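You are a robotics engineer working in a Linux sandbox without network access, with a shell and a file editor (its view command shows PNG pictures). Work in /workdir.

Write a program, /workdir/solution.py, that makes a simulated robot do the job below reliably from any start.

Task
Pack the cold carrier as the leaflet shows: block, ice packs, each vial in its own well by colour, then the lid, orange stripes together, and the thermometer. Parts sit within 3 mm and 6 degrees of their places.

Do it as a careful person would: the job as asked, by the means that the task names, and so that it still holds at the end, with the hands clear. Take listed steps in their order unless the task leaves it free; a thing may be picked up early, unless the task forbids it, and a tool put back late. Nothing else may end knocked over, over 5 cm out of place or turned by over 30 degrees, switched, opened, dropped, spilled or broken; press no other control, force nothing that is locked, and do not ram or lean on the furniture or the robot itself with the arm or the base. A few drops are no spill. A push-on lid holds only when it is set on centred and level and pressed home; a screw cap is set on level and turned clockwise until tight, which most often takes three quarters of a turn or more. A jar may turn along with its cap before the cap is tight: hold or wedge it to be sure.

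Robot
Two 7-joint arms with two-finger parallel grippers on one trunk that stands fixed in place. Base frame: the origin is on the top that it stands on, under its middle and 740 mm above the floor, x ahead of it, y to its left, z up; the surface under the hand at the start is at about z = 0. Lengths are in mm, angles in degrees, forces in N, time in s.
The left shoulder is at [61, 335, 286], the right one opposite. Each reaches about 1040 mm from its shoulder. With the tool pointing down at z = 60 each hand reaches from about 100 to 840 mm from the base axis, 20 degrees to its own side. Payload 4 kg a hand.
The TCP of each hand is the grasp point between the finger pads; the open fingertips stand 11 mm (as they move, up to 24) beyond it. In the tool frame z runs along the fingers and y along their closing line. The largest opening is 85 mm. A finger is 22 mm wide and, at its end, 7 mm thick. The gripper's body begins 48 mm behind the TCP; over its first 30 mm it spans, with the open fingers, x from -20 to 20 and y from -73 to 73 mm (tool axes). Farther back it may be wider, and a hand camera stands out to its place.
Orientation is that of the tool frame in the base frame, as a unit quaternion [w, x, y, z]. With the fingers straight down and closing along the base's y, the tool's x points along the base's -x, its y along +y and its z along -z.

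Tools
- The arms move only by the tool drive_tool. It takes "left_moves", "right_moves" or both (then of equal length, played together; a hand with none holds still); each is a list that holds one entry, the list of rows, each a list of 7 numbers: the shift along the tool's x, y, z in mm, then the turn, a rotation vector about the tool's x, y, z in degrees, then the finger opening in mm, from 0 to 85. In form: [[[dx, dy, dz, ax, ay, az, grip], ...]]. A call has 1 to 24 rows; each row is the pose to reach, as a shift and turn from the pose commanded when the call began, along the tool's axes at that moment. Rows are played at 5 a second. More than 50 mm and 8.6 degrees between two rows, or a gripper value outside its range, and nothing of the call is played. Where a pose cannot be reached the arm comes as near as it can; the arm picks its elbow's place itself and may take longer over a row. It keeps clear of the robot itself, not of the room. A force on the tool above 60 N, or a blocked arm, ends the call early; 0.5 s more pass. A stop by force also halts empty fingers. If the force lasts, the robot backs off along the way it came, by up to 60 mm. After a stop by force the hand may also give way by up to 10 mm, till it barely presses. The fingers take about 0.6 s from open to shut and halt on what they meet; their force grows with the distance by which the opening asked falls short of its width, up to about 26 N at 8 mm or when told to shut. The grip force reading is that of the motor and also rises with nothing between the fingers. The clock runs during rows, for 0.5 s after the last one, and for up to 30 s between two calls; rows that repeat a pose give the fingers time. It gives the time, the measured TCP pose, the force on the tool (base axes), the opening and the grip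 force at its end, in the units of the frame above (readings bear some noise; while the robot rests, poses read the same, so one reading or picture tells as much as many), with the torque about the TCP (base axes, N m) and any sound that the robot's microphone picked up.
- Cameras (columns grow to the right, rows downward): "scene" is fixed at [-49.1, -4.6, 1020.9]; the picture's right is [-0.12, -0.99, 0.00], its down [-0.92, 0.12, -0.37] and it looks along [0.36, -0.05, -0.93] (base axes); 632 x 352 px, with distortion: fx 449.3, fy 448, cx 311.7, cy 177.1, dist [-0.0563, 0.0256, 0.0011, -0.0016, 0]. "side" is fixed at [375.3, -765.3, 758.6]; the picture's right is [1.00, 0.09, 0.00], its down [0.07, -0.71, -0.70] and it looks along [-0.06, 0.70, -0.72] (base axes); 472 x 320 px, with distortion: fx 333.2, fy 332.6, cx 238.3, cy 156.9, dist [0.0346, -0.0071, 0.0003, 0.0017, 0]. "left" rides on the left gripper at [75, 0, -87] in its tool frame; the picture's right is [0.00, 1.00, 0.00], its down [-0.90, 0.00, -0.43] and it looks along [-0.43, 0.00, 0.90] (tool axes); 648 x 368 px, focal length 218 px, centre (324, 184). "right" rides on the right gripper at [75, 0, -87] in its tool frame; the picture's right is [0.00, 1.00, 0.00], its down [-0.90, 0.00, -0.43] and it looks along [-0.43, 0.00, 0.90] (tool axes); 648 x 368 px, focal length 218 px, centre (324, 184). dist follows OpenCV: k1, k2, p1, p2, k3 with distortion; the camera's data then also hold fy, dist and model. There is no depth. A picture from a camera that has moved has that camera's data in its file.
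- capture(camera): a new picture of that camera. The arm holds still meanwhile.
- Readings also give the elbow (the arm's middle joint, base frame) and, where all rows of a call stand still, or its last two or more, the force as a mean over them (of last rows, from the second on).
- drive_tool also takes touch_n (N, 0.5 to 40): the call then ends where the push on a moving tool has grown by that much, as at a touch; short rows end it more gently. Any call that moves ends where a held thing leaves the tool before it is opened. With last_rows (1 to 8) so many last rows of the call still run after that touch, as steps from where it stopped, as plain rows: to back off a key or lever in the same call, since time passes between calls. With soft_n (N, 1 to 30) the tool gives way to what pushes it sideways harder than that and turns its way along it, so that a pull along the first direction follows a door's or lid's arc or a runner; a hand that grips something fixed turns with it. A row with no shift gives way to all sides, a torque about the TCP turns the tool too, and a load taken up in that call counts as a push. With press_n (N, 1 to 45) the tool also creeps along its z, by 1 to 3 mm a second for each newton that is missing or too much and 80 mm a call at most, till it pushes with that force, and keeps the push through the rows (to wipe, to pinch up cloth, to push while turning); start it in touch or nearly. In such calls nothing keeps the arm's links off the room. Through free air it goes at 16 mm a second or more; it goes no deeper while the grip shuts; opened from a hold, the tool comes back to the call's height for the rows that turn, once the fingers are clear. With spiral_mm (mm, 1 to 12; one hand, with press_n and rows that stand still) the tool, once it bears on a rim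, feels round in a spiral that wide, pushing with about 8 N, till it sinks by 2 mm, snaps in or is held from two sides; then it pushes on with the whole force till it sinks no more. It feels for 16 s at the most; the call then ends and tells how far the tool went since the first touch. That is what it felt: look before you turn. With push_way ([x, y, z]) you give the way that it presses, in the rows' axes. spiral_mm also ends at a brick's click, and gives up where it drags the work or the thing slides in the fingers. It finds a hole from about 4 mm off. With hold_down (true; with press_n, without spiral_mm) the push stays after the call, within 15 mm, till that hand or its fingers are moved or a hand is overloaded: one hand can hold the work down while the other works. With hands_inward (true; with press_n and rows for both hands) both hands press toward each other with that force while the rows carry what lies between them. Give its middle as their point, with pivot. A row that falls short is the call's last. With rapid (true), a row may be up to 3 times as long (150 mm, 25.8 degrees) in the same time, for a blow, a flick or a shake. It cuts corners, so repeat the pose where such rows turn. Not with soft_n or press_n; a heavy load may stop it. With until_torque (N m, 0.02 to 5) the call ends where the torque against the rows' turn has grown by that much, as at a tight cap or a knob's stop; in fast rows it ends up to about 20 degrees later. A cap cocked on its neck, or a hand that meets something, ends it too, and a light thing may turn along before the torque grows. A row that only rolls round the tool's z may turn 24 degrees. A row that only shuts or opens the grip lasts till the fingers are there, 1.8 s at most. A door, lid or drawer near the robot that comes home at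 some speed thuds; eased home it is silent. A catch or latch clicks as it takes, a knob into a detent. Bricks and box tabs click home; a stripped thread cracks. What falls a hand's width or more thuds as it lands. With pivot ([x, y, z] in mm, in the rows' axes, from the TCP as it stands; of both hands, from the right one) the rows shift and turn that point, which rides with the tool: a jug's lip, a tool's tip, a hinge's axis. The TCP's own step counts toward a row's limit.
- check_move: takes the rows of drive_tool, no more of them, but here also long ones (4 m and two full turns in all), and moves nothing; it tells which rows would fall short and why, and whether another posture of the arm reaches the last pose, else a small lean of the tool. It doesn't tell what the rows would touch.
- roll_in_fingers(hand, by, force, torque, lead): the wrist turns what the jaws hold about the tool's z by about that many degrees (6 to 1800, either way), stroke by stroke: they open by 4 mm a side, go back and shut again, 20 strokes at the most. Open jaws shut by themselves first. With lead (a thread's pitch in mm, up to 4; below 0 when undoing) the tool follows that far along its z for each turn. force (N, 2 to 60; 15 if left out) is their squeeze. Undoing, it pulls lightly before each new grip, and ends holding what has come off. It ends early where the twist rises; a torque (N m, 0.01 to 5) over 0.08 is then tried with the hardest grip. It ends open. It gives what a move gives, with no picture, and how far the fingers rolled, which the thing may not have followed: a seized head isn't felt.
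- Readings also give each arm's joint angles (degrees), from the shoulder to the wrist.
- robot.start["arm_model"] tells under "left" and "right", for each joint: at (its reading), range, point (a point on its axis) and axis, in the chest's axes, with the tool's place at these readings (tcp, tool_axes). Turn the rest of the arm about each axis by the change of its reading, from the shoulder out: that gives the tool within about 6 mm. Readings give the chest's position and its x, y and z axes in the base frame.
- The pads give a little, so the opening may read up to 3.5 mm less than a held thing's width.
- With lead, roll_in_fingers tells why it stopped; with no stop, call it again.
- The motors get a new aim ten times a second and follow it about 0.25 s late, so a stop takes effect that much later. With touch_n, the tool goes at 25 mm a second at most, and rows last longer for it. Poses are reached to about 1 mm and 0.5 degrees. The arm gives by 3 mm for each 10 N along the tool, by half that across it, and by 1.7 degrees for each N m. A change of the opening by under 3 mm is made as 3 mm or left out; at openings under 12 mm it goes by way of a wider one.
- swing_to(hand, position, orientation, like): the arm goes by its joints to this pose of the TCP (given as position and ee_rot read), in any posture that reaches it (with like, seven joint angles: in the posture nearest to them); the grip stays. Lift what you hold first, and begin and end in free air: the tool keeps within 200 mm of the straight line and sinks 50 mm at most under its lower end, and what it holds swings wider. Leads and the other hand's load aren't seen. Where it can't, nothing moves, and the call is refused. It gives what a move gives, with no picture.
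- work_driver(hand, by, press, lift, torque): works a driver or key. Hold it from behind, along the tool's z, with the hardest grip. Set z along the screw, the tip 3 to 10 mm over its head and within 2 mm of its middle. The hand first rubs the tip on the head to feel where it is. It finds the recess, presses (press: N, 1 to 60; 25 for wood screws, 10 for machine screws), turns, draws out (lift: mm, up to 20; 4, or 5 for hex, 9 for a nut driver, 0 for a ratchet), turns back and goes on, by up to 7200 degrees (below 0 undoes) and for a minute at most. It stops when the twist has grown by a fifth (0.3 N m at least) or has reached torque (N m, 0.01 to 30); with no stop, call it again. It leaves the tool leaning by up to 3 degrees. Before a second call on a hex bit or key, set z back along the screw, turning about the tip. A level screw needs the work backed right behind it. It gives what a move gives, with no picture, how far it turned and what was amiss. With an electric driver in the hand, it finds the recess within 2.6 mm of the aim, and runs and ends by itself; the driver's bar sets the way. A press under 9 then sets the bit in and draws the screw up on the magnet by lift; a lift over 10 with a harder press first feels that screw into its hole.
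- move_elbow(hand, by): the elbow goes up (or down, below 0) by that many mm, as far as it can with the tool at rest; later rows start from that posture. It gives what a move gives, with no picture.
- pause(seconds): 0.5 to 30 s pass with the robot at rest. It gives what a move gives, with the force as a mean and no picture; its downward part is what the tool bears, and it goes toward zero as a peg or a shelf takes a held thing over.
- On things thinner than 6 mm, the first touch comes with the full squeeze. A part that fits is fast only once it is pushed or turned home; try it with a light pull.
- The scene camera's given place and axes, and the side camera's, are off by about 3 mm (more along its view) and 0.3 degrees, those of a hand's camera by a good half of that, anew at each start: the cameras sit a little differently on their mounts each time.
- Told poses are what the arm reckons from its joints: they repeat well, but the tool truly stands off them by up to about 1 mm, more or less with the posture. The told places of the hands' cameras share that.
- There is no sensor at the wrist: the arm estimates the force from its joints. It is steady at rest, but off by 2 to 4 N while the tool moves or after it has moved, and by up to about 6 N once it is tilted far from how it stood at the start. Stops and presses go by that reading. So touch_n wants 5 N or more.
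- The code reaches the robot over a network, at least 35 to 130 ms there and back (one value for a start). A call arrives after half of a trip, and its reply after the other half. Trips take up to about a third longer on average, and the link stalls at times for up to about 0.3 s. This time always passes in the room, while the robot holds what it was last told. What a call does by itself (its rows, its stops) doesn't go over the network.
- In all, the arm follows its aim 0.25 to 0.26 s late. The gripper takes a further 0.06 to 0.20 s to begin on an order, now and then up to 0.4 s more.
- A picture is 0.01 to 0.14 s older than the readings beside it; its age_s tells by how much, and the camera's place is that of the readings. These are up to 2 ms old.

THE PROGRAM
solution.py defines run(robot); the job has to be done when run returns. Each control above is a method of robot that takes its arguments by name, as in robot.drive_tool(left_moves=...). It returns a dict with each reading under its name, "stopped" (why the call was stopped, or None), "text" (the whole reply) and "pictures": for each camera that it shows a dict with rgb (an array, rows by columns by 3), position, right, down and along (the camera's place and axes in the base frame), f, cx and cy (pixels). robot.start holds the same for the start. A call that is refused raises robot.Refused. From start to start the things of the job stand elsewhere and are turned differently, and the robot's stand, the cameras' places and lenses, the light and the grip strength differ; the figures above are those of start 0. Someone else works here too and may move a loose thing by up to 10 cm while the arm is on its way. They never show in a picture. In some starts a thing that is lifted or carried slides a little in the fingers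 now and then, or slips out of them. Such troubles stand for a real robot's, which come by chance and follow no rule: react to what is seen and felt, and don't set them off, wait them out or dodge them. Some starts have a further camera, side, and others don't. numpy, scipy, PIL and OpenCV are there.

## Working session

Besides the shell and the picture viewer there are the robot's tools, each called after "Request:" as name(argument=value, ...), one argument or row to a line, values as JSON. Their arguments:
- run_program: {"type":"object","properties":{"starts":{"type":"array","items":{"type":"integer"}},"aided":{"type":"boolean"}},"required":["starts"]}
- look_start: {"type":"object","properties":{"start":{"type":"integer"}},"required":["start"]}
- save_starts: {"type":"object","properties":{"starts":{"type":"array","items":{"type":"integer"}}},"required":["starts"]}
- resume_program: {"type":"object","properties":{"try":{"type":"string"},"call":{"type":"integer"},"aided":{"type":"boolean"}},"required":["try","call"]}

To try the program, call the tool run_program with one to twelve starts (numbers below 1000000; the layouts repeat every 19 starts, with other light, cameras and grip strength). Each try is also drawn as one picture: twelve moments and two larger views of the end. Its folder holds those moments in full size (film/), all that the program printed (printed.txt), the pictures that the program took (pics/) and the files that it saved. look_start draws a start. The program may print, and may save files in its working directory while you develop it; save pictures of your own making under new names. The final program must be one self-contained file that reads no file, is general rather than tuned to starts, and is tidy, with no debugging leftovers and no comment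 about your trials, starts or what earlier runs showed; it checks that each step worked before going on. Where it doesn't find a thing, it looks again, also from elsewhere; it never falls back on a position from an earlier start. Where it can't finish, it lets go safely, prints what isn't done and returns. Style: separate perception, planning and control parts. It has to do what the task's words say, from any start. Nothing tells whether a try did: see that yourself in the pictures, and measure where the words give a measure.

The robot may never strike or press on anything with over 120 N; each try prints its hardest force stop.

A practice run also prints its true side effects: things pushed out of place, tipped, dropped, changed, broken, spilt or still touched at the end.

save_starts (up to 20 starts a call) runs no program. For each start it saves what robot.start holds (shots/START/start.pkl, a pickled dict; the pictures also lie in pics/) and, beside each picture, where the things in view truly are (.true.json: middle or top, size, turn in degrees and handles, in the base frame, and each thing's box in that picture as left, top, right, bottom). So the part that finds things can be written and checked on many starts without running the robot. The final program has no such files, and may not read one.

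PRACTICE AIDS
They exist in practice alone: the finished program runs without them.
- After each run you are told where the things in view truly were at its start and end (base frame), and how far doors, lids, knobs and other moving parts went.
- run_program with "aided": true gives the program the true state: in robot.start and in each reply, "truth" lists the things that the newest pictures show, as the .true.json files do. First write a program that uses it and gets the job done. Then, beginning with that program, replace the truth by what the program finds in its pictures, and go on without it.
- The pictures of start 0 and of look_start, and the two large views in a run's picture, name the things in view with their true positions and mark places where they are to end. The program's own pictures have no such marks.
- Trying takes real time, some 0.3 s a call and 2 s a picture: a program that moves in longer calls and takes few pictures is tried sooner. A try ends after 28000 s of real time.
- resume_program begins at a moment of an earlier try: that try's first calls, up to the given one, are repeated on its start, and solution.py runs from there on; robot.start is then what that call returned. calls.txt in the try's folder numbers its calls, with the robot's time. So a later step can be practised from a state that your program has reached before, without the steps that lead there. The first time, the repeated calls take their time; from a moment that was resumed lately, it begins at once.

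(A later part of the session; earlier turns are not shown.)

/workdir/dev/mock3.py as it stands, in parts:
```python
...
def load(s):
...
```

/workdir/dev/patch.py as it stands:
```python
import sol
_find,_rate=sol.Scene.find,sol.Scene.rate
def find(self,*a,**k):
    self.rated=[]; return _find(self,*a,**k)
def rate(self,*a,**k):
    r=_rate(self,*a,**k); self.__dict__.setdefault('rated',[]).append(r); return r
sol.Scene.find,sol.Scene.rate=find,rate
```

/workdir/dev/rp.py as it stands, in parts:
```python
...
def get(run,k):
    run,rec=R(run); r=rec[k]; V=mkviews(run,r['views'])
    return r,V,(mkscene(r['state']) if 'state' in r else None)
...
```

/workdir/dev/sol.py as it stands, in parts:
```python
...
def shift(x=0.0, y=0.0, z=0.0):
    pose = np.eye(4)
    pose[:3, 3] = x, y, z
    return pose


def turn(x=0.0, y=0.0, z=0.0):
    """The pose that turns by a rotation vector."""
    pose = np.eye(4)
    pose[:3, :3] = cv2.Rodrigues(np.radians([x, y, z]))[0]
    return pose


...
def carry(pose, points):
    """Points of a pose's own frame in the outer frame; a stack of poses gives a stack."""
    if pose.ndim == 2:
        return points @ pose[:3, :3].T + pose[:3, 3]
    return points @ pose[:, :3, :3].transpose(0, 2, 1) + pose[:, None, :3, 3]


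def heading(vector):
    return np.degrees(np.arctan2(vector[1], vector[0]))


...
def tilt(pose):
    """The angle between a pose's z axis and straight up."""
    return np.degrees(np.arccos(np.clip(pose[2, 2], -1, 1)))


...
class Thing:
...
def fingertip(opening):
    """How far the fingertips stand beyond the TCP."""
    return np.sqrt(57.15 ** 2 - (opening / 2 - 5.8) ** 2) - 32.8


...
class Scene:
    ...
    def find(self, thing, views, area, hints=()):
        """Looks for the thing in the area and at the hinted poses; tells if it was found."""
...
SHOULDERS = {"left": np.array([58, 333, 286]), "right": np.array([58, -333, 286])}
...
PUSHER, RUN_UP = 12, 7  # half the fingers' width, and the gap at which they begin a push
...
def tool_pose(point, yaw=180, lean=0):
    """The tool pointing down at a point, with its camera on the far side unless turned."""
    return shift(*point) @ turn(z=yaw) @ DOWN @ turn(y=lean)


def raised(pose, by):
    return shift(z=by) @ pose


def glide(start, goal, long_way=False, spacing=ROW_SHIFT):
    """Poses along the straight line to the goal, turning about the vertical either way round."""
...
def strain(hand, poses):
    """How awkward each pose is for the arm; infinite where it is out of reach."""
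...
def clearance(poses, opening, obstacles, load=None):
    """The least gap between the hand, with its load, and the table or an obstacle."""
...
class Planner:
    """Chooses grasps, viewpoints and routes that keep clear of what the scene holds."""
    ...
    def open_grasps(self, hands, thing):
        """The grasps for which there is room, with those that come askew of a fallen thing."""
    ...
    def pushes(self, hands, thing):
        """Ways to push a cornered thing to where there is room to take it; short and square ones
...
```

Request:
run_program(
  starts=[312,313,314,315],
  aided=true,
)

```text
start 312: the program ran to its end; ended at 1155 s after 781 calls; force stops 0; side effects: none; picture: runs/048_start312/film.png
truly, at the start (base frame, mm): cold carrier base middle [357.0, 193.0, 26.0], turned -7.0 degrees; cold block middle [473.0, -27.0, 37.0], turned -26.0 degrees; cold carrier lid middle [445.0, 419.0, 63.0], turned -88.0 degrees; frozen vial middle [360.0, -27.0, 29.0], turned -92.0 degrees; frozen vial middle [357.0, -102.0, 29.0], turned -92.0 degrees; frozen vial middle [375.0, -256.0, 25.0], turned 59.0 degrees; frozen vial middle [295.0, -25.0, 29.0], turned -92.0 degrees; frozen vial middle [292.0, -100.0, 29.0], turned -92.0 degrees; frozen vial middle [203.0, -244.0, 25.0], turned -71.0 degrees; ice pack middle [303.0, 465.0, 37.0], turned -88.0 degrees; ice pack middle [306.0, 365.0, 37.0], turned -88.0 degrees; dial thermometer middle [455.0, -180.0, 28.0], turned -92.0 degrees; teal t-shirt middle [404.0, 680.0, 49.0], its own corners (two of the hem, then the upper outer ends) [[413.0, 587.0, 10.0], [385.0, 690.0, 7.0], [534.0, 599.0, 17.0], [344.0, 612.0, 6.0]], the middle of its top edge [436.0, 789.0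, 10.0], 12% lying open; laundry basket middle [427.0, 688.0, 43.0], turned 0.0 degrees; vial board middle [382.0, -103.0, 19.0], turned -92.0 degrees; ice pack board middle [385.0, 417.0, 8.0], turned -88.0 degrees
truly, at the end (base frame, mm): cold carrier base middle [357.0, 193.0, 26.0], turned -7.0 degrees; cold block middle [357.0, 192.0, 45.0], turned -7.0 degrees; cold carrier lid middle [356.0, 194.0, 89.0], turned -7.0 degrees; frozen vial middle [356.0, 179.0, 65.0], turned -86.0 degrees; frozen vial middle [389.0, 174.0, 65.0], turned 179.0 degrees; frozen vial middle [326.0, 210.0, 65.0], turned -5.0 degrees; frozen vial middle [359.0, 206.0, 65.0], turned -64.0 degrees; frozen vial middle [393.0, 202.0, 65.0], turned -55.0 degrees; frozen vial middle [322.0, 182.0, 65.0], turned 96.0 degrees; ice pack middle [289.0, 202.0, 49.0], turned 173.0 degrees; ice pack middle [424.0, 186.0, 49.0], turned -7.0 degrees; dial thermometer middle [416.0, 221.0, 102.0], turned -7.0 degrees; teal t-shirt middle [404.0, 680.0, 49.0], its own corners (two of the hem, then the upper outer ends) [[413.0, 587.0, 10.0], [385.0, 690.0, 7.0], [534.0, 599.0, 17.0], [344.0, 612.0, 6.0]], the middle of its top edge [436.0, 789.0, 10.0], 12% lying open; laundry basket middle [427.0, 688.0, 43.0], turned 0.0 degrees; ice pack board middle [385.0, 417.0, 8.0], turned -88.0 degrees
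Trying again: the block has slipped.
Trying again: the first ice pack has slipped.
Trying again: the second ice pack has slipped.
Trying again: the green vial has slipped.
Trying again: the green vial has slipped.
Trying again: the red vial has slipped.
Trying again: the yellow vial has slipped.
Trying again: the blue vial has slipped.
Trying again: the lid has slipped.
Trying again: the thermometer has slipped.
The carrier is packed.
calls 781 time 1155.4 cpu 260

start 313: the program ran to its end; ended at 1008 s after 766 calls; force stops 0; side effects: none; picture: runs/048_start313/film.png
truly, at the start (base frame, mm): cold carrier base middle [189.0, -48.0, 26.0], turned 46.0 degrees; cold block middle [376.0, -215.0, 37.0], turned 12.0 degrees; cold carrier lid middle [367.0, 237.0, 63.0], turned 0.0 degrees; frozen vial middle [262.0, -233.0, 29.0], turned -90.0 degrees; frozen vial middle [262.0, -308.0, 29.0], turned -90.0 degrees; frozen vial middle [262.0, -383.0, 29.0], turned -90.0 degrees; frozen vial middle [197.0, -233.0, 29.0], turned -90.0 degrees; frozen vial middle [139.0, -347.0, 25.0], turned 113.0 degrees; frozen vial middle [225.0, -474.0, 25.0], turned -148.0 degrees; ice pack middle [207.0, 258.0, 37.0], turned -90.0 degrees; ice pack middle [207.0, 158.0, 37.0], turned -90.0 degrees; dial thermometer middle [483.0, -307.0, 24.0], turned 48.0 degrees; cold carrier leaflet middle [544.0, -50.0, 133.0], turned -90.0 degrees; vial board middle [287.0, -308.0, 19.0], turned -90.0 degrees; ice pack board middle [287.0, 208.0, 8.0], turned -90.0 degrees
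truly, at the end (base frame, mm): cold carrier base middle [189.0, -48.0, 26.0], turned 46.0 degrees; cold block middle [189.0, -47.0, 45.0], turned 46.0 degrees; cold carrier lid middle [188.0, -48.0, 89.0], turned 46.0 degrees; frozen vial middle [199.0, -57.0, 65.0], turned -73.0 degrees; frozen vial middle [222.0, -32.0, 65.0], turned -82.0 degrees; frozen vial middle [156.0, -61.0, 65.0], turned -10.0 degrees; frozen vial middle [178.0, -37.0, 65.0], turned -73.0 degrees; frozen vial middle [203.0, -13.0, 65.0], turned -99.0 degrees; frozen vial middle [175.0, -81.0, 65.0], turned 89.0 degrees; ice pack middle [237.0, 1.0, 49.0], turned 45.0 degrees; dial thermometer middle [202.0, 16.0, 102.0], turned 46.0 degrees; teal t-shirt middle [304.0, 480.0, 49.0], its own corners (two of the hem, then the upper outer ends) [[313.0, 387.0, 10.0], [285.0, 490.0, 7.0], [434.0, 399.0, 17.0], [244.0, 412.0, 6.0]], the middle of its top edge [336.0, 589.0, 10.0], 12% lying open; laundry basket middle [327.0, 488.0, 43.0], turned 0.0 degrees; vial board middle [287.0, -308.0, 19.0], turned -90.0 degrees
Trying again: the block has slipped.
Trying again: the first ice pack has slipped.
Trying again: the second ice pack has slipped.
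Trying again: the red vial has slipped.
Trying again: the white vial has slipped.
Trying again: the yellow vial has slipped.
Trying again: the lid has slipped.
Trying again: the thermometer has slipped.
Trying again: the thermometer has slipped.
The carrier is packed.
calls 766 time 1007.9 cpu 220

start 314: the program ran to its end; ended at 1119 s after 750 calls; force stops 0; side effects: cc vial black on the floor; picture: runs/048_start314/film.png
truly, at the start (base frame, mm): cold carrier base middle [373.0, 193.0, 26.0], turned -7.0 degrees; cold block middle [455.0, -27.0, 37.0], turned 118.0 degrees; cold carrier lid middle [497.0, 452.0, 63.0], turned -178.0 degrees; frozen vial middle [353.0, -31.0, 29.0], turned -89.0 degrees; frozen vial middle [354.0, -106.0, 29.0], turned -89.0 degrees; frozen vial middle [417.0, -255.0, 25.0], turned -22.0 degrees; frozen vial middle [288.0, -32.0, 29.0], turned -89.0 degrees; frozen vial middle [289.0, -107.0, 29.0], turned -89.0 degrees; frozen vial middle [364.0, -259.0, 25.0], turned -147.0 degrees; ice pack middle [300.0, 470.0, 37.0], turned -90.0 degrees; ice pack middle [301.0, 370.0, 37.0], turned -90.0 degrees; dial thermometer middle [595.0, -79.0, 16.0], turned -86.0 degrees; vial board middle [379.0, -106.0, 19.0], turned -89.0 degrees; ice pack board middle [380.0, 421.0, 8.0], turned -90.0 degrees; teal t-shirt middle [404.0, 680.0, 49.0], its own corners (two of the hem, then the upper outer ends) [[413.0, 587.0, 10.0], [385.0, 690.0, 7.0], [534.0, 599.0, 17.0], [344.0, 612.0, 6.0]], the middle of its top edge [436.0, 789.0, 10.0], 12% lying open; cold carrier leaflet middle [644.0, 150.0, 133.0], turned -90.0 degrees
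truly, at the end (base frame, mm): cold carrier base middle [374.0, 190.0, 26.0], turned -8.0 degrees; cold block middle [375.0, 190.0, 45.0], turned 171.0 degrees; cold carrier lid middle [497.0, 452.0, 63.0], turned -178.0 degrees; frozen vial middle [369.0, -442.0, -733.0], turned -149.0 degrees; frozen vial middle [354.0, -106.0, 29.0], turned -89.0 degrees; frozen vial middle [344.0, 210.0, 65.0], turned 24.0 degrees; frozen vial middle [377.0, 204.0, 65.0], turned 63.0 degrees; frozen vial middle [410.0, 198.0, 65.0], turned -51.0 degrees; frozen vial middle [338.0, 181.0, 65.0], turned -109.0 degrees; ice pack middle [307.0, 199.0, 49.0], turned -9.0 degrees; ice pack middle [442.0, 180.0, 49.0], turned 171.0 degrees; dial thermometer middle [595.0, -79.0, 16.0], turned -86.0 degrees; teal t-shirt middle [404.0, 680.0, 49.0], its own corners (two of the hem, then the upper outer ends) [[413.0, 587.0, 10.0], [385.0, 690.0, 7.0], [534.0, 599.0, 17.0], [344.0, 612.0, 6.0]], the middle of its top edge [436.0, 789.0, 10.0], 12% lying open; laundry basket middle [427.0, 688.0, 43.0], turned 0.0 degrees; ice pack board middle [380.0, 421.0, 8.0], turned -90.0 degrees
Trying again: the block has slipped.
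Trying again: the block can't be taken where it seems to be.
Trying again: the block can't be taken where it seems to be.
Trying again: the first ice pack has slipped.
Trying again: the second ice pack has slipped.
Trying again: the red vial has slipped.
Trying again: the yellow vial has slipped.
Trying again: the black vial has slipped.
Trying again: the right arm was stopped on its way.
While putting things right, the right hand has no way to [403.  -3.  73.].
Trying again: the black vial can't be taken where it seems to be.
Stopped: the black vial is not to be found. Not done: black vial, blue vial, lid, thermometer.
calls 750 time 1119.1 cpu 317

start 315: the program ran to its end; ended at 1035 s after 795 calls; force stops 0; side effects: none; picture: runs/048_start315/film.png
truly, at the start (base frame, mm): cold carrier base middle [373.0, -60.0, 26.0], turned -158.0 degrees; cold block middle [436.0, -237.0, 37.0], turned 85.0 degrees; cold carrier lid middle [422.0, 223.0, 63.0], turned -99.0 degrees; frozen vial middle [362.0, -233.0, 29.0], turned -90.0 degrees; frozen vial middle [362.0, -308.0, 29.0], turned -90.0 degrees; frozen vial middle [373.0, -456.0, 25.0], turned -86.0 degrees; frozen vial middle [297.0, -233.0, 29.0], turned -90.0 degrees; frozen vial middle [238.0, -320.0, 25.0], turned -66.0 degrees; frozen vial middle [297.0, -383.0, 29.0], turned -90.0 degrees; ice pack middle [297.0, 237.0, 37.0], turned -85.0 degrees; ice pack middle [305.0, 137.0, 37.0], turned -85.0 degrees; dial thermometer middle [524.0, -449.0, 16.0], turned -97.0 degrees; vial board middle [387.0, -308.0, 19.0], turned -90.0 degrees; cold carrier leaflet middle [644.0, -50.0, 133.0], turned -90.0 degrees; ice pack board middle [381.0, 194.0, 8.0], turned -85.0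 degrees
truly, at the end (base frame, mm): cold carrier base middle [373.0, -60.0, 26.0], turned -158.0 degrees; cold block middle [373.0, -59.0, 45.0], turned 22.0 degrees; cold carrier lid middle [373.0, -59.0, 89.0], turned -158.0 degrees; frozen vial middle [368.0, -47.0, 65.0], turned -84.0 degrees; frozen vial middle [336.0, -58.0, 65.0], turned -57.0 degrees; frozen vial middle [410.0, -59.0, 65.0], turned -34.0 degrees; frozen vial middle [379.0, -72.0, 65.0], turned 47.0 degrees; frozen vial middle [346.0, -85.0, 65.0], turned -39.0 degrees; frozen vial middle [400.0, -33.0, 65.0], turned -35.0 degrees; ice pack middle [437.0, -34.0, 49.0], turned -158.0 degrees; ice pack middle [310.0, -86.0, 49.0], turned -158.0 degrees; dial thermometer middle [334.0, -112.0, 102.0], turned -158.0 degrees; teal t-shirt middle [404.0, 480.0, 49.0], its own corners (two of the hem, then the upper outer ends) [[413.0, 387.0, 10.0], [385.0, 490.0, 7.0], [534.0, 399.0, 17.0], [344.0, 412.0, 6.0]], the middle of its top edge [436.0, 589.0, 10.0], 12% lying open; laundry basket middle [427.0, 488.0, 43.0], turned 0.0 degrees; vial board middle [387.0, -308.0, 19.0], turned -90.0 degrees
Trying again: the block has slipped.
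Trying again: the first ice pack has slipped.
Trying again: the second ice pack has slipped.
Trying again: the green vial has slipped.
Trying again: the red vial has slipped.
Trying again: the red vial has slipped.
Trying again: the red vial is not where it was.
Trying again: the yellow vial has slipped.
Trying again: the black vial has slipped.
Trying again: the lid has slipped.
Trying again: the thermometer has slipped.
The carrier is packed.
calls 795 time 1034.9 cpu 216
```

```bash
cd /workdir; grep -n "MISHAP\|find\[.*\(black\|block\)\|^== \(pick\|set_down\|push\|seek\).*\(black\|block\)" runs/048_start314/log.txt | cut -c1-190; L=$(grep -n "stopped on its way" runs/048_start314/log.txt | cut -d: -f1); sed -n "$((L-28)),$((L+22))p" runs/048_start314/log.txt | cut -c1-330
```

```text
27:find[6] block ok 0.59/0.33 hint 0.00 [454.8,-28.3,37.0 t0.0 y118.3] err(-0.2,-1.3,0.0) true t0 y118.0  3.7s
33:find[12] black vial ok 0.54/0.11 hint 0.00 [353.2,-32.1,30.0 t0.0 y-0.7] err(0.2,-1.1,1.0) true t0 y-89.0  4.7s
41:find[16] block ok 0.80/0.50 hint 0.80 [455.7,-28.2,36.6 t0.0 y118.3] err(0.7,-1.2,-0.4) true t0 y118.0  0.6s
42:== pick left block c20 pick(455.7,-28.2,64.9 l0 y118) place(373.8,192.5,72.7 l0 y173) o76/68
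51:!! MISHAP the block has slipped
55:== seek block
60:find[17] block ok 0.72/0.41 hint 0.00 [390.0,278.1,34.3 t12.6 y173.5] err(1.0,-0.9,-0.7) true t12 y173.0  1.3s
64:find[18] block ok 0.66/0.52 hint 0.66 [389.9,278.0,34.5 t11.9 y173.4] err(0.9,-1.0,-0.5) true t12 y173.0  0.8s
65:== push left block c38 pick(322.1,285.8,55.6 l0 y173) place(418.5,274.7,55.6 l0 y173) o60/0
78:find[19] block ok 0.68/0.42 hint 0.53 [476.9,265.7,30.4 t17.6 y173.0] err(-0.1,-1.3,0.4) true t18 y173.0  0.7s
84:find[20] block ok 0.81/0.27 hint 0.81 [478.2,266.1,29.9 t17.7 y172.9] err(1.2,-0.9,-0.1) true t18 y173.0  0.7s
85:!! MISHAP the block can't be taken where it seems to be
89:== seek block
94:find[21] block ok 0.72/0.22 hint 0.00 [477.9,266.2,30.0 t18.3 y-7.0] err(0.9,-0.8,0.0) true t18 y173.0  1.4s
95:!! MISHAP the block can't be taken where it seems to be
99:== seek block
104:find[22] block ok 0.40/0.37 hint 0.00 [444.3,270.3,31.0 t18.2 y-7.0] err(-32.7,3.3,1.0) true t18 y173.0 DOUBT  5.7s
108:find[23] block ok 0.39/0.36 hint 0.36 [443.7,270.4,29.0 t18.0 y-7.1] err(-33.3,3.4,-1.0) true t18 y173.0 DOUBT  2.3s
109:== push left block c19 pick(375.2,278.9,50.1 l0 y173) place(441.7,270.7,50.1 l0 y173) o60/0
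120:find[24] block ok 0.74/0.41 hint 0.74 [500.4,262.3,29.0 t17.3 y-7.1] err(0.4,-0.7,0.0) true t17 y173.0  0.7s
124:find[25] block ok 0.75/0.21 hint 0.75 [500.7,262.1,29.8 t17.3 y-7.2] err(0.7,-0.9,0.8) true t17 y173.0  0.6s
125:== pick left block c35 pick(500.6,253.8,56.8 l17 y173) place(373.8,192.5,72.7 l0 y173) o76/68
147:find[29] block ok 0.84/0.00 hint 0.84 [375.7,188.9,45.3 t0.0 y-8.3] err(0.7,-1.1,0.3) true t0 y172.0  0.1s
162:!! MISHAP the first ice pack has slipped
220:!! MISHAP the second ice pack has slipped
320:!! MISHAP the red vial has slipped
423:!! MISHAP the yellow vial has slipped
467:find[72] black vial ok 0.64/0.16 hint 0.64 [353.4,-32.8,30.0 t0.0 y-0.7] err(0.4,-1.8,1.0) true t0 y-89.0  0.7s
468:== pick left black vial c15 pick(353.4,-32.8,61.6 l0 y74) place(373.9,174.9,95.4 l0 y96) o35/22
478:!! MISHAP the black vial has slipped
482:== seek black vial
487:find[73] black vial ok 0.53/0.20 hint 0.00 [408.6,180.7,70.4 t90.0 y-159.1] err(0.6,-0.3,-1.6) true t89 y-69.0  7.2s
491:find[74] black vial ok 0.51/0.23 hint 0.50 [408.9,180.3,70.1 t90.0 y-158.6] err(0.9,-0.7,-1.9) true t89 y-69.0  3.4s
492:== pick left black vial c238 pick(389.6,172.7,89.9 l0 y-159) place(434.7,-5.3,42.1 l0 y45) o23/27
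511:find[75] black vial ok 0.58/0.18 hint 0.58 [419.8,-20.8,22.3 t90.0 y44.8] err(-1.2,-1.8,-0.7) true t89 y136.0  1.2s
512:== pick right black vial c197 pick(402.4,-38.1,43.4 l35 y45) place(390.3,161.7,88.3 l55 y-39) o35/27
522:!! MISHAP the right arm was stopped on its way
546:!! MISHAP the right hand has no way to [403.  -3.  73.]
554:!! MISHAP the black vial can't be taken where it seems to be
558:== seek black vial
565:find[76] black vial NOT FOUND 0.12/0.12 hint 0.00 [547.4,-451.4,6.0 t90.0 y-89.3] err(193.4,-345.4,-23.0) true t0 y-89.0  4.9s
579:find[77] black vial NOT FOUND 0.18/0.18 hint 0.00 [319.9,602.3,110.0 t90.0 y1.0] err(-24.1,392.3,45.0) true t0 y24.0  10.8s
603:find[78] black vial NOT FOUND 0.21/0.19 hint 0.00 [522.2,-212.2,6.5 t90.0 y-179.0] err(168.2,-106.2,-22.5) true t0 y-89.0  12.6s
  #572 862s l n11 (389.1,173.5,102.2 l0 y-158) g23 w23.2 F[0, 0, 1] j[31, 25, 7, 119, -5, 36, -42] {'touch_n': 9}
  #573 864s l n5 (389.5,173.6,90.3 l0 y-158) g23 w23.2 F[-1, -1, 1] j[30, 27, 7, 120, -5, 34, -41] {'touch_n': 9}
  #574 865s l n1 (389.6,173.6,90.6 l0 y-159) g0 w12.4 F[-1, -1, 2] j[30, 27, 7, 120, -5, 34, -41] 
== set_down left c238 pick(389.6,172.7,89.9 l0 y-159) place(434.7,-5.3,42.1 l0 y45) o23/27
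  #576 870s l n23 (432.3,3.7,136.5 l0 y52) g0 w12.4 F[0, 0, 0] j[23, 39, -30, 90, 22, 57, 68] 
  #577 872s l n5 (434.3,-4.0,72.6 l0 y45) g0 w12.4 F[-1, -1, 0] j[24, 45, -29, 92, 26, 49, 72] 
  #578 875s l n23 (434.8,-4.0,40.6 l0 y45) g0 w12.0 F[0, -1, 0] j[25, 48, -27, 94, 28, 45, 70] {'touch_n': 6} STOP row 13 (left hand): touch
== let_go left 
  #579 876s l n1 (434.8,-4.0,40.5 l0 y45) g27 w26.8 F[0, -1, 0] j[25, 48, -27, 94, 28, 45, 70] 
  #580 878s l n4 (434.7,-5.0,90.4 l0 y45) g27 w26.8 F[-1, 2, 0] j[24, 44, -30, 91, 26, 52, 72] 
== carry_out black vial
  #582 904s l n23 (343.6,470.9,321.2 l0 y159) g27 w26.8 F[1, -1, -1] j[-26, 1, 1, 103, 0, 76, 48] 
  #583 906s l n4 (328.3,560.3,320.9 l0 y-180) g27 w26.8 F[0, 0, -1] j[-33, 6, 9, 97, -1, 76, 42] 
== inspect right black vial 
  #585 911s r n23 (366.4,-62.6,150.7 l1 y-45) g72 w72.0 F[0, -1, 1] j[32, 25, -13, 107, 8, 50, 86] 
  #586 912s r n2 (366.7,-62.2,109.0 l0 y-45) g72 w72.0 F[1, 0, 1] j[32, 29, -12, 110, 10, 42, 85] 
  #589 914s r n3 (416.2,-13.7,108.8 l0 y-45) g72 w72.0 F[0, -1, 2] j[33, 36, -12, 96, 10, 48, 85] 
find[75] black vial ok 0.58/0.18 hint 0.58 [419.8,-20.8,22.3 t90.0 y44.8] err(-1.2,-1.8,-0.7) true t89 y136.0  1.2s
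== pick right black vial c197 pick(402.4,-38.1,43.4 l35 y45) place(390.3,161.7,88.3 l55 y-39) o35/27
  #592 921s r n23 (409.7,-26.1,128.9 l18 y175) g35 w34.8 F[0, -2, 2] j[55, 25, 20, 118, -28, 23, -17] 
  #593 926s r n23 (402.5,-38.3,68.5 l35 y45) g35 w34.8 F[-1, -1, 2] j[58, 36, 27, 140, -146, 34, -31] 
  #594 927s r n1 (402.3,-37.3,68.1 l35 y45) g35 w34.8 F[0, -2, 2] j[58, 36, 27, 140, -146, 34, -31] 
  #595 929s r n6 (402.4,-37.9,55.2 l35 y45) g35 w34.8 F[0, 0, 4] j[58, 39, 28, 140, -147, 37, -30] {'touch_n': 9}
  #596 930s r n6 (402.7,-38.0,42.6 l35 y45) g35 w34.8 F[-1, 0, 2] j[58, 42, 28, 140, -149, 40, -29] {'touch_n': 9}
  #597 932s r n1 (402.7,-38.0,42.7 l35 y45) g0 w13.2 F[-1, 0, 2] j[58, 42, 28, 140, -149, 40, -29] 
== insert right black vial
  #599 938s r n23 (381.1,21.8,158.7 l29 y160) g0 w13.2 F[0, -2, 0] j[-15, 61, -86, 111, -118, -48, 65] 
  #600 943s r n23 (357.6,84.1,159.4 l45 y-97) g0 w13.2 F[0, -1, 2] j[19, 115, -158, 90, -88, -117, 175]  {'right hand out of reach, approached as far as the arm can': 'row 21 (row 21: joint 6, 7 at its end (1 is at the shoulder); short by 4.0 mm and 6.0 degrees)'}
!! MISHAP the right arm was stopped on its way
== recover 
  #601 944s r n4 (357.6,83.4,219.6 l45 y-97) g0 w13.2 F[-1, -1, 0] j[14, 105, -149, 87, -98, -110, 172] 
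== set_down right c64 pick(357.3,83.4,219.9 l45 y-97) place(402.6,-2.6,43.1 l35 y-45) o0/27
  #602 check: right hand would fall short: row 4, 5, 6, 7, 8, 9, 10, 11, 12, 13, 14, 15, 16, 17, 18, 19, 20, 21, 22 (row 4: joint 6, 7 at its end (1 is at the shoulder); short by 7.0 mm and 6.0 degrees; another posture of the arm reaches the last pose)
  #603 check: right hand would fall short: row 3, 4, 5, 6, 7, 8, 9, 10, 11, 12 (row 3: joint 6, 7 at its end (1 is at the shoulder); short by 7.0 mm and 5.0 degrees; another posture of the arm reaches the last pose)
  #604 check: right hand would fall short: row 4, 5, 6, 7, 8, 9, 10, 11, 12, 13 (row 4: joint 6, 7 at its end (1 is at the shoulder); short by 12.0 mm and 10.0 degrees; another posture of the arm reaches the last pose)
  #605 check: right hand would fall short: row 4, 5, 6, 7, 8, 9, 10, 11, 12, 13, 14 (row 4: joint 6, 7 at its end (1 is at the shoulder); short by 7.0 mm and 6.0 degrees; another posture of the arm reaches the last pose)
  #606 check: right hand would fall short: row 4, 5, 6, 7, 8, 9, 10, 11, 12, 13, 14, 15 (row 4: joint 6, 7 at its end (1 is at the shoulder); short by 3.0 mm and 3.0 degrees; another posture of the arm reaches the last pose)
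  #607 check: right hand would fall short: row 3, 4, 5, 6, 7, 8, 9, 10, 11, 12, 13, 14, 15, 16 (row 3: joint 6, 7 at its end (1 is at the shoulder); short by 7.0 mm and 1.0 degrees; another posture of the arm reaches the last pose)
  #608 check: right hand would fall short: row 3, 4, 5, 6, 7, 8, 9, 10, 11, 12, 13, 14, 15, 16 (row 3: joint 6, 7 at its end (1 is at the shoulder); short by 7.0 mm and 1.0 degrees; another posture of the arm reaches the last pose)
  #609 check: right hand would fall short: row 1, 2, 3, 4, 5, 6, 7, 8, 10, 11, 12, 13 (row 1: joint 6, 7 at its end (1 is at the shoulder); short by 19.0 mm and 4.0 degrees; another posture of the arm reaches the last pose)
  #611 951s r n23 (381.3,-332.2,349.7 l0 y-180) g0 w13.2 F[2, 0, 3] j[-57, 45, -114, 96, -138, -103, 125] 
  #612 952s r n1 (381.3,-331.9,349.8 l0 y-180) g0 w13.2 F[2, 0, 3] j[-57, 45, -114, 96, -138, -103, 125] 
  #613 swing_to REFUSED it found no way there; nothing moved
  #614 953s r swing_to n1 (379.8,-332.8,350.2 l0 y-180) g0 w13.2 F[0, -1, 2] j[-59, 43, -112, 96, -140, -100, 128] {'hand': 'right', 'position': [380.0, -333.0, 350.0], 'orientation': [0.0, 1.0, -6.123233995736766e-17, 0.0]}
  #615 check: right hand would fall short: row 9, 10, 11, 12, 13, 14, 15, 16 (row 9: joint 6, 7 at its end (1 is at the shoulder); short by 24.0 mm and 10.0 degrees; another posture of the arm reaches the last pose)
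  #616 check: right hand would fall short: row 9, 10, 11, 12, 13, 14, 15, 16, 17 (row 9: joint 6, 7 at its end (1 is at the shoulder); short by 5.0 mm and 2.0 degrees; another posture of the arm reaches the last pose)
  #617 check: right hand would fall short: row 10, 11, 12, 13, 14, 15, 16, 17, 18 (row 10: joint 6, 7 at its end (1 is at the shoulder); short by 29.0 mm and 12.0 degrees; another posture of the arm reaches the last pose)
  #618 check: right hand would fall short: row 8, 9, 10, 11, 12, 13, 14, 15, 16, 17, 18 (row 8: joint 6, 7 at its end (1 is at the shoulder); short by 6.0 mm and 3.0 degrees; another posture of the arm reaches the last pose)
  #619 check: right hand would fall short: row 8, 9, 10, 11, 12, 13, 14, 15, 16, 17, 18, 19 (row 8: joint 6, 7 at its end (1 is at the shoulder); short by 26.0 mm and 11.0 degrees; another posture of the arm reaches the last pose)
  #620 check: right hand would fall short: row 10, 11, 12, 13, 14, 15 (row 10: joint 6, 7 at its end (1 is at the shoulder); short by 4.0 mm and 2.0 degrees; another posture of the arm reaches the last pose)
  #621 check: right hand would fall short: row 9, 10, 11, 12, 13, 14 (row 9: joint 6, 7 at its end (1 is at the shoulder); short by 20.0 mm and 9.0 degrees; another posture of the arm reaches the last pose)
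```

```bash
cd /workdir; sed -n 544,560p runs/048_start314/log.txt | cut -c1-300; sed -n 62,95p runs/048_start314/log.txt | cut -c1-200; python3 - <<'E'
import pickle
d=pickle.load(open('/workdir/shots/0/start.pkl','rb'))
import pprint
pprint.pprint(d['arm_model'],width=200,compact=True)
E
```

```text
  #621 check: right hand would fall short: row 9, 10, 11, 12, 13, 14 (row 9: joint 6, 7 at its end (1 is at the shoulder); short by 20.0 mm and 9.0 degrees; another posture of the arm reaches the last pose)
  #622 check: right hand would fall short: row 11, 12, 13, 14 (row 11: joint 6, 7 at its end (1 is at the shoulder); short by 31.0 mm and 6.0 degrees; another posture of the arm reaches the last pose)
!! MISHAP the right hand has no way to [403.  -3.  73.]
== set_down right c53 pick(379.5,-333.1,350.6 l0 y-180) place(397.4,-477.4,26.8 l35 y135) o0/27
  #624 959s r n21 (397.0,-476.8,55.3 l35 y135) g0 w13.2 F[-1, -2, 2] j[-64, 79, -76, 86, -133, -94, 118] 
  #625 964s r n23 (397.3,-477.1,-13.5 l35 y135) g0 w13.2 F[-1, -2, 2] j[-63, 85, -72, 86, -128, -89, 120] {'touch_n': 6}
== let_go right 
  #626 966s r n1 (397.3,-477.1,-13.4 l35 y135) g27 w26.8 F[-1, -2, 2] j[-63, 85, -72, 86, -128, -89, 120]  {'heard': 'thud'}
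  #627 967s r n4 (397.6,-477.4,36.7 l35 y135) g27 w26.8 F[-1, -1, 1] j[-64, 80, -75, 86, -132, -92, 119] 
== carry_out black vial
!! MISHAP the black vial can't be taken where it seems to be
== recover 
  #628 970s r n4 (398.4,-477.5,97.1 l35 y135) g27 w26.8 F[-1, -2, 1] j[-64, 76, -79, 84, -137, -97, 118] 
== carry_out black vial
== seek black vial
  #630 975s r n21 (380.7,-332.7,349.3 l0 y180) g27 w26.8 F[1, -1, 1] j[-59, 43, -112, 96, -140, -100, 128] 
  #631 991s r swing_to n1 (380.0,-333.3,349.7 l0 y180) g0 w26.8 F[2, -2, 1] j[-15, 2, -14, 97, 0, 81, 0] {'hand': 'right', 'position': [380.0, -333.0, 350.0], 'orientation': [0.0, 1.0, -6.123233995736766e-17, 0.0], 'like': [0, 5, 0, 95, 0, 80, 0]}
  #77 112s l n5 (330.6,356.1,126.2 l0 y174) g60 w60.4 F[0, 0, 1] j[-12, 13, -8, 132, 3, 34, 9] 
  #80 114s l n3 (322.3,286.1,125.8 l0 y173) g60 w60.4 F[1, 2, 0] j[0, 13, -10, 133, 4, 34, -7] 
find[18] block ok 0.66/0.52 hint 0.66 [389.9,278.0,34.5 t11.9 y173.4] err(0.9,-1.0,-0.5) true t12 y173.0  0.8s
== push left block c38 pick(322.1,285.8,55.6 l0 y173) place(418.5,274.7,55.6 l0 y173) o60/0
  #83 118s l n4 (321.8,286.9,96.0 l0 y173) g0 w0.0 F[0, 1, 0] j[2, 18, -9, 136, 6, 27, -9] 
  #84 121s l n11 (322.9,287.6,67.7 l0 y173) g0 w0.0 F[2, 0, 0] j[3, 23, -7, 138, 8, 20, -11] {'touch_n': 9}
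  #85 123s l n5 (322.4,286.7,55.6 l0 y173) g0 w0.0 F[1, 0, 1] j[4, 25, -6, 138, 9, 16, -11] {'touch_n': 9}
  #86 128s l n23 (418.3,275.5,56.5 l0 y173) g0 w0.0 F[0, 0, 0] j[2, 32, -8, 121, 10, 28, -12] {'touch_n': 15}
  #87 129s l n2 (413.6,277.0,56.7 l0 y173) g0 w0.0 F[1, -1, 1] j[2, 31, -8, 122, 10, 27, -12] 
  #88 130s l n4 (413.6,276.0,106.5 l0 y173) g0 w0.0 F[0, 0, 0] j[1, 25, -11, 120, 8, 36, -10] 
== carry_out block
  #90 139s l n14 (328.7,562.0,319.1 l0 y-180) g0 w0.0 F[0, -1, 0] j[-32, 6, 11, 97, -2, 76, 43] 
== inspect right block 
  #92 144s r n23 (484.1,192.3,162.4 l20 y-150) g76 w76.5 F[2, 0, 2] j[49, 44, -10, 72, 21, 48, -38] 
  #93 146s r n2 (485.2,190.9,122.7 l20 y-150) g76 w76.0 F[0, -2, 1] j[50, 47, -9, 74, 22, 42, -39] 
  #96 147s r n3 (450.0,251.3,122.9 l20 y-150) g76 w76.0 F[0, 0, 1] j[57, 51, -8, 65, 22, 48, -43] 
find[19] block ok 0.68/0.42 hint 0.53 [476.9,265.7,30.4 t17.6 y173.0] err(-0.1,-1.3,0.4) true t18 y173.0  0.7s
  #99 157s r n23 (344.5,-474.6,321.0 l2 y-176) g76 w76.0 F[1, 0, 1] j[-5, 1, 24, 103, -2, 75, 33] 
  #100 158s r n3 (330.4,-560.0,320.1 l0 y-180) g76 w76.0 F[0, 0, 2] j[-14, 7, 30, 98, -4, 76, 45] 
== inspect left block 
  #102 162s l n17 (465.6,166.0,122.7 l0 y128) g60 w60.4 F[0, 0, 1] j[10, 31, -17, 103, 12, 47, 19] 
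  #105 164s l n3 (520.9,210.6,121.6 l0 y128) g60 w60.4 F[1, 1, 0] j[3, 36, -17, 96, 12, 51, 27] 
find[20] block ok 0.81/0.27 hint 0.81 [478.2,266.1,29.9 t17.7 y172.9] err(1.2,-0.9,-0.1) true t18 y173.0  0.7s
!! MISHAP the block can't be taken where it seems to be
== recover 
  #107 180s l n4 (521.3,210.6,181.7 l0 y128) g60 w60.4 F[0, 0, -1] j[3, 31, -18, 91, 10, 60, 29] 
== carry_out block
== seek block
  #109 182s l n10 (423.1,196.9,190.3 l0 y-180) g85 w85.2 F[1, 0, 0] j[14, 19, -7, 108, 3, 54, -23] 
  #112 184s l n4 (533.5,197.0,189.9 l0 y-180) g85 w85.2 F[0, 0, 0] j[12, 31, -6, 87, 3, 62, -18] 
  #115 186s l n5 (533.8,337.1,190.9 l0 y-180) g85 w85.2 F[0, -1, 0] j[-4, 29, -4, 91, 2, 60, -1] 
  #118 188s l n4 (423.4,337.2,189.9 l0 y180) g85 w85.2 F[1, 0, 0] j[-5, 16, -5, 112, 2, 52, 0] 
find[21] block ok 0.72/0.22 hint 0.00 [477.9,266.2,30.0 t18.3 y-7.0] err(0.9,-0.8,0.0) true t18 y173.0  1.4s
!! MISHAP the block can't be taken where it seems to be
{'left': {'at': [7.19, 20.8, -30.75, 83.81, 10.69, 78.32, 141.56],
          'axis': [[0.0, 0.0, -1.0], [0.1251, 0.9921, 0.0], [0.3523, -0.0444, 0.9348], [0.5817, 0.7929, -0.1816], [0.7668, -0.609, -0.2026], [0.6219, 0.7831, 0.0001], [-0.0001, 0.0002, -1.0]],
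          'point': [[60.0, 330.0, -128.3], [60.7, 335.3, 0.0], [135.6, 332.3, 196.7], [206.0, 317.9, 394.5], [362.1, 185.9, 353.5], [443.3, 121.3, 332.0], [443.1, 121.2, 164.5]],
          'range': [[-175.0, 175.0], [-126.0, 126.0], [-175.0, 175.0], [2.0, 145.0], [-175.0, 175.0], [-117.0, 117.0], [-175.0, 175.0]],
          'slides': [False, False, False, False, False, False, False],
          'tcp': [443.1, 121.2, 22.5],
          'tool_axes': [[-1.0, 0.0002, 0.0001], [0.0002, 1.0, 0.0002], [-0.0001, 0.0002, -1.0]]},
 'right': {'at': [-48.56, 36.99, -89.3, 91.49, 37.03, 88.38, 138.16],
           'axis': [[0.0, 0.0, 1.0], [0.7496, 0.6619, 0.0], [-0.3982, 0.451, -0.7988], [-0.5195, 0.6068, 0.6016], [-0.7454, -0.666, 0.0281], [-0.6662, 0.7457, -0.0005], [-0.0004, 0.0003, 1.0]],
           'point': [[60.0, -330.0, -128.3], [56.0, -333.6, 0.0], [135.0, -432.7, 168.1], [215.4, -523.7, 340.0], [367.5, -381.0, 337.9], [446.3, -310.3, 335.0], [446.3, -310.2, 167.5]],
           'range': [[-175.0, 175.0], [-126.0, 126.0], [-175.0, 175.0], [2.0, 145.0], [-175.0, 175.0], [-117.0, 117.0], [-175.0, 175.0]],
           'slides': [False, False, False, False, False, False, False],
           'tcp': [446.3, -310.3, 25.5],
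           'tool_axes': [[-1.0, 0.0011, -0.0004], [0.0011, 1.0, -0.0003], [0.0004, -0.0003, -1.0]]}}
```

```bash
cd /workdir; export OMP_NUM_THREADS=1 OPENBLAS_NUM_THREADS=1; cat > dev/t2.py <<'E'
from rp import *
run='048_start314'
for k in (19,20,21):
    r,V,S=get(run,k); th=S.things['block']; S.find(th,V,r['area'],r['hints']); P=Planner(S)
    print(k,np.round(th.middle,1),tilt(th.pose), 'open',len(P.open_grasps(SHOULDERS,th)),'push',next(P.pushes(SHOULDERS,th),None) is not None)
    before=th.pose; square=heading(before[:, np.abs(before[2, :3]).argmin()])
    for ang in (0,180):
      way=turn(z=square+ang)[:3,0]
      for distance in (30,60):
        rear = ((th.middle - carry(th.pose, th.shape.skin)) @ way).max()
        point = th.middle - (rear + PUSHER + RUN_UP) * way + [0, 0, fingertip(0) - 3]
        for hand,yaw in (('left',0),('left',180),('left',90),('left',-90)):
            start,obstacles=tool_pose(point, heading(way) + yaw), P.obstacles(hand, th)
            touch, end = (shift(*(RUN_UP + length) * way) @ start for length in (0, distance))
            column = [raised(start, height) for height in (0, 10, 25, 50)]
            stroke = glide(touch, end, spacing=10)
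            load = Thing(th.name, th.shape, inv(touch) @ th.pose)
            print('  ',ang,distance,yaw,np.round(point),np.round([strain(hand, np.array([start, end])).sum(),clearance(column,0,[th]),clearance(column+stroke,0,obstacles),clearance(stroke,0,obstacles,load),clearance([touch],0,obstacles,load)],1),[ (o.name,round(clearance(column+stroke,0,[o]),1)) for o in obstacles if clearance(column+stroke,0,[o])<3])
E
cd dev; python3 t2.py; ls /workdir/runs/048_start314/pics | head -5
```

```text
000_left.json
000_left.png
000_right.json
000_right.png
000_scene.jsonTraceback (most recent call last):
  File "/workdir/dev/t2.py", line 4, in <module>
    r,V,S=get(run,k); th=S.things['block']; S.find(th,V,r['area'],r['hints']); P=Planner(S)
          ~~~^^^^^^^
  File "/workdir/dev/rp.py", line 36, in get
    run,rec=R(run); r=rec[k]; V=mkviews(run,r['views'])
                                ~~~~~~~^^^^^^^^^^^^^^^^
  File "/workdir/dev/rp.py", line 21, in mkviews
    v=View(picture(run,d['cap']),d['camera'],d['opening']); v.distance=d['distance']; v.cap=d['cap']
           ~~~~~~~^^^^^^^^^^^^^^
  File "/workdir/dev/rp.py", line 15, in picture
    f=_C['p',run][n]
      ~~~~~~~~~~~^^^
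KeyError: 94
```

View /workdir/runs/048_start314/film.png

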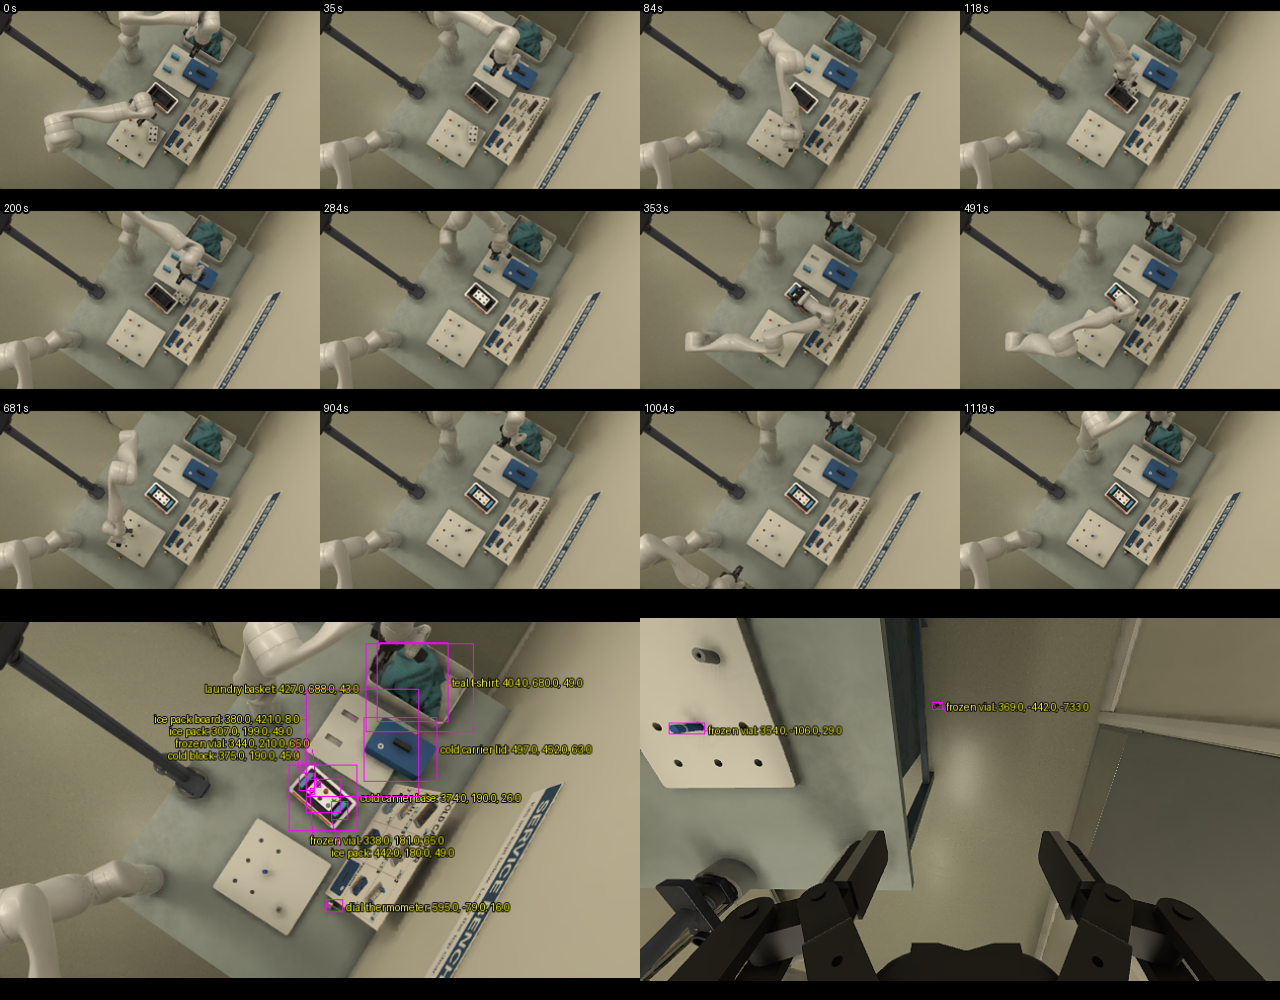

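```bash
cd /workdir; export OMP_NUM_THREADS=1; cat > dev/t3.py <<'E'
import pickle,json,glob,numpy as np,cv2
ims=[]
for s in range(19):
    d=pickle.load(open(f'/workdir/shots/{s}/start.pkl','rb')); p=d['pictures']['scene']
    tr=[]
    for f in glob.glob(f'/workdir/shots/{s}/pics/*.true.json'):
        j=json.load(open(f)); tr+= j if isinstance(j,list) else j.get('things',[])
    ly=[t.get('centre') for t in tr if 'leaflet' in t['name']]
    by=[t.get('centre') for t in tr if 'vial board' in t['name']]
    xs=np.arange(-250,800,4.); ys=np.arange(900,-900,-4.)
    P=np.stack(np.meshgrid(ys,xs[::-1]),-1); W=np.dstack([P[...,1],P[...,0],0*P[...,0]]).reshape(-1,3)
    Rm=np.array([p['right'],p['down'],p['along']]); c=(W-p['position'])@Rm.T
    K=np.array([[p['f'],0,p['cx']],[0,p.get('fy',p['f']),p['cy']],[0,0,1]])
    if p.get('model','')=='fisheye' or 'fish' in str(p.get('model','')):
        uv=cv2.fisheye.projectPoints(c[None],np.zeros(3),np.zeros(3),K,np.array(p['dist'][:4],float))[0][0]
    else: uv=cv2.projectPoints(c,np.zeros(3),np.zeros(3),K,np.array(p.get('dist',[0]*5),float))[0][:,0]
    uv[c[:,2]<50]=-10
    uv=uv.reshape(len(xs),len(ys),2).astype('f4'); im=cv2.remap(np.ascontiguousarray(p['rgb'][:,:,::-1]),uv[...,0],uv[...,1],1)
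    for y in range(-800,801,200):
        x=int((900-y)/4); cv2.line(im,(x,0),(x,8),(0,255,255),1); cv2.putText(im,str(y),(x-14,20),0,0.33,(0,255,255))
    cv2.putText(im,'%d L%s B%s'%(s,ly[0][:2] if ly else '',by[0][:2] if by else ''),(4,255),0,0.42,(0,0,255))
    ims.append(im)
ims.append(0*ims[0])
cv2.imwrite('/workdir/view/table.png',np.vstack([np.hstack(ims[i:i+4]) for i in range(0,20,4)]))
E
python3 dev/t3.py
```

```text
(no output)
```

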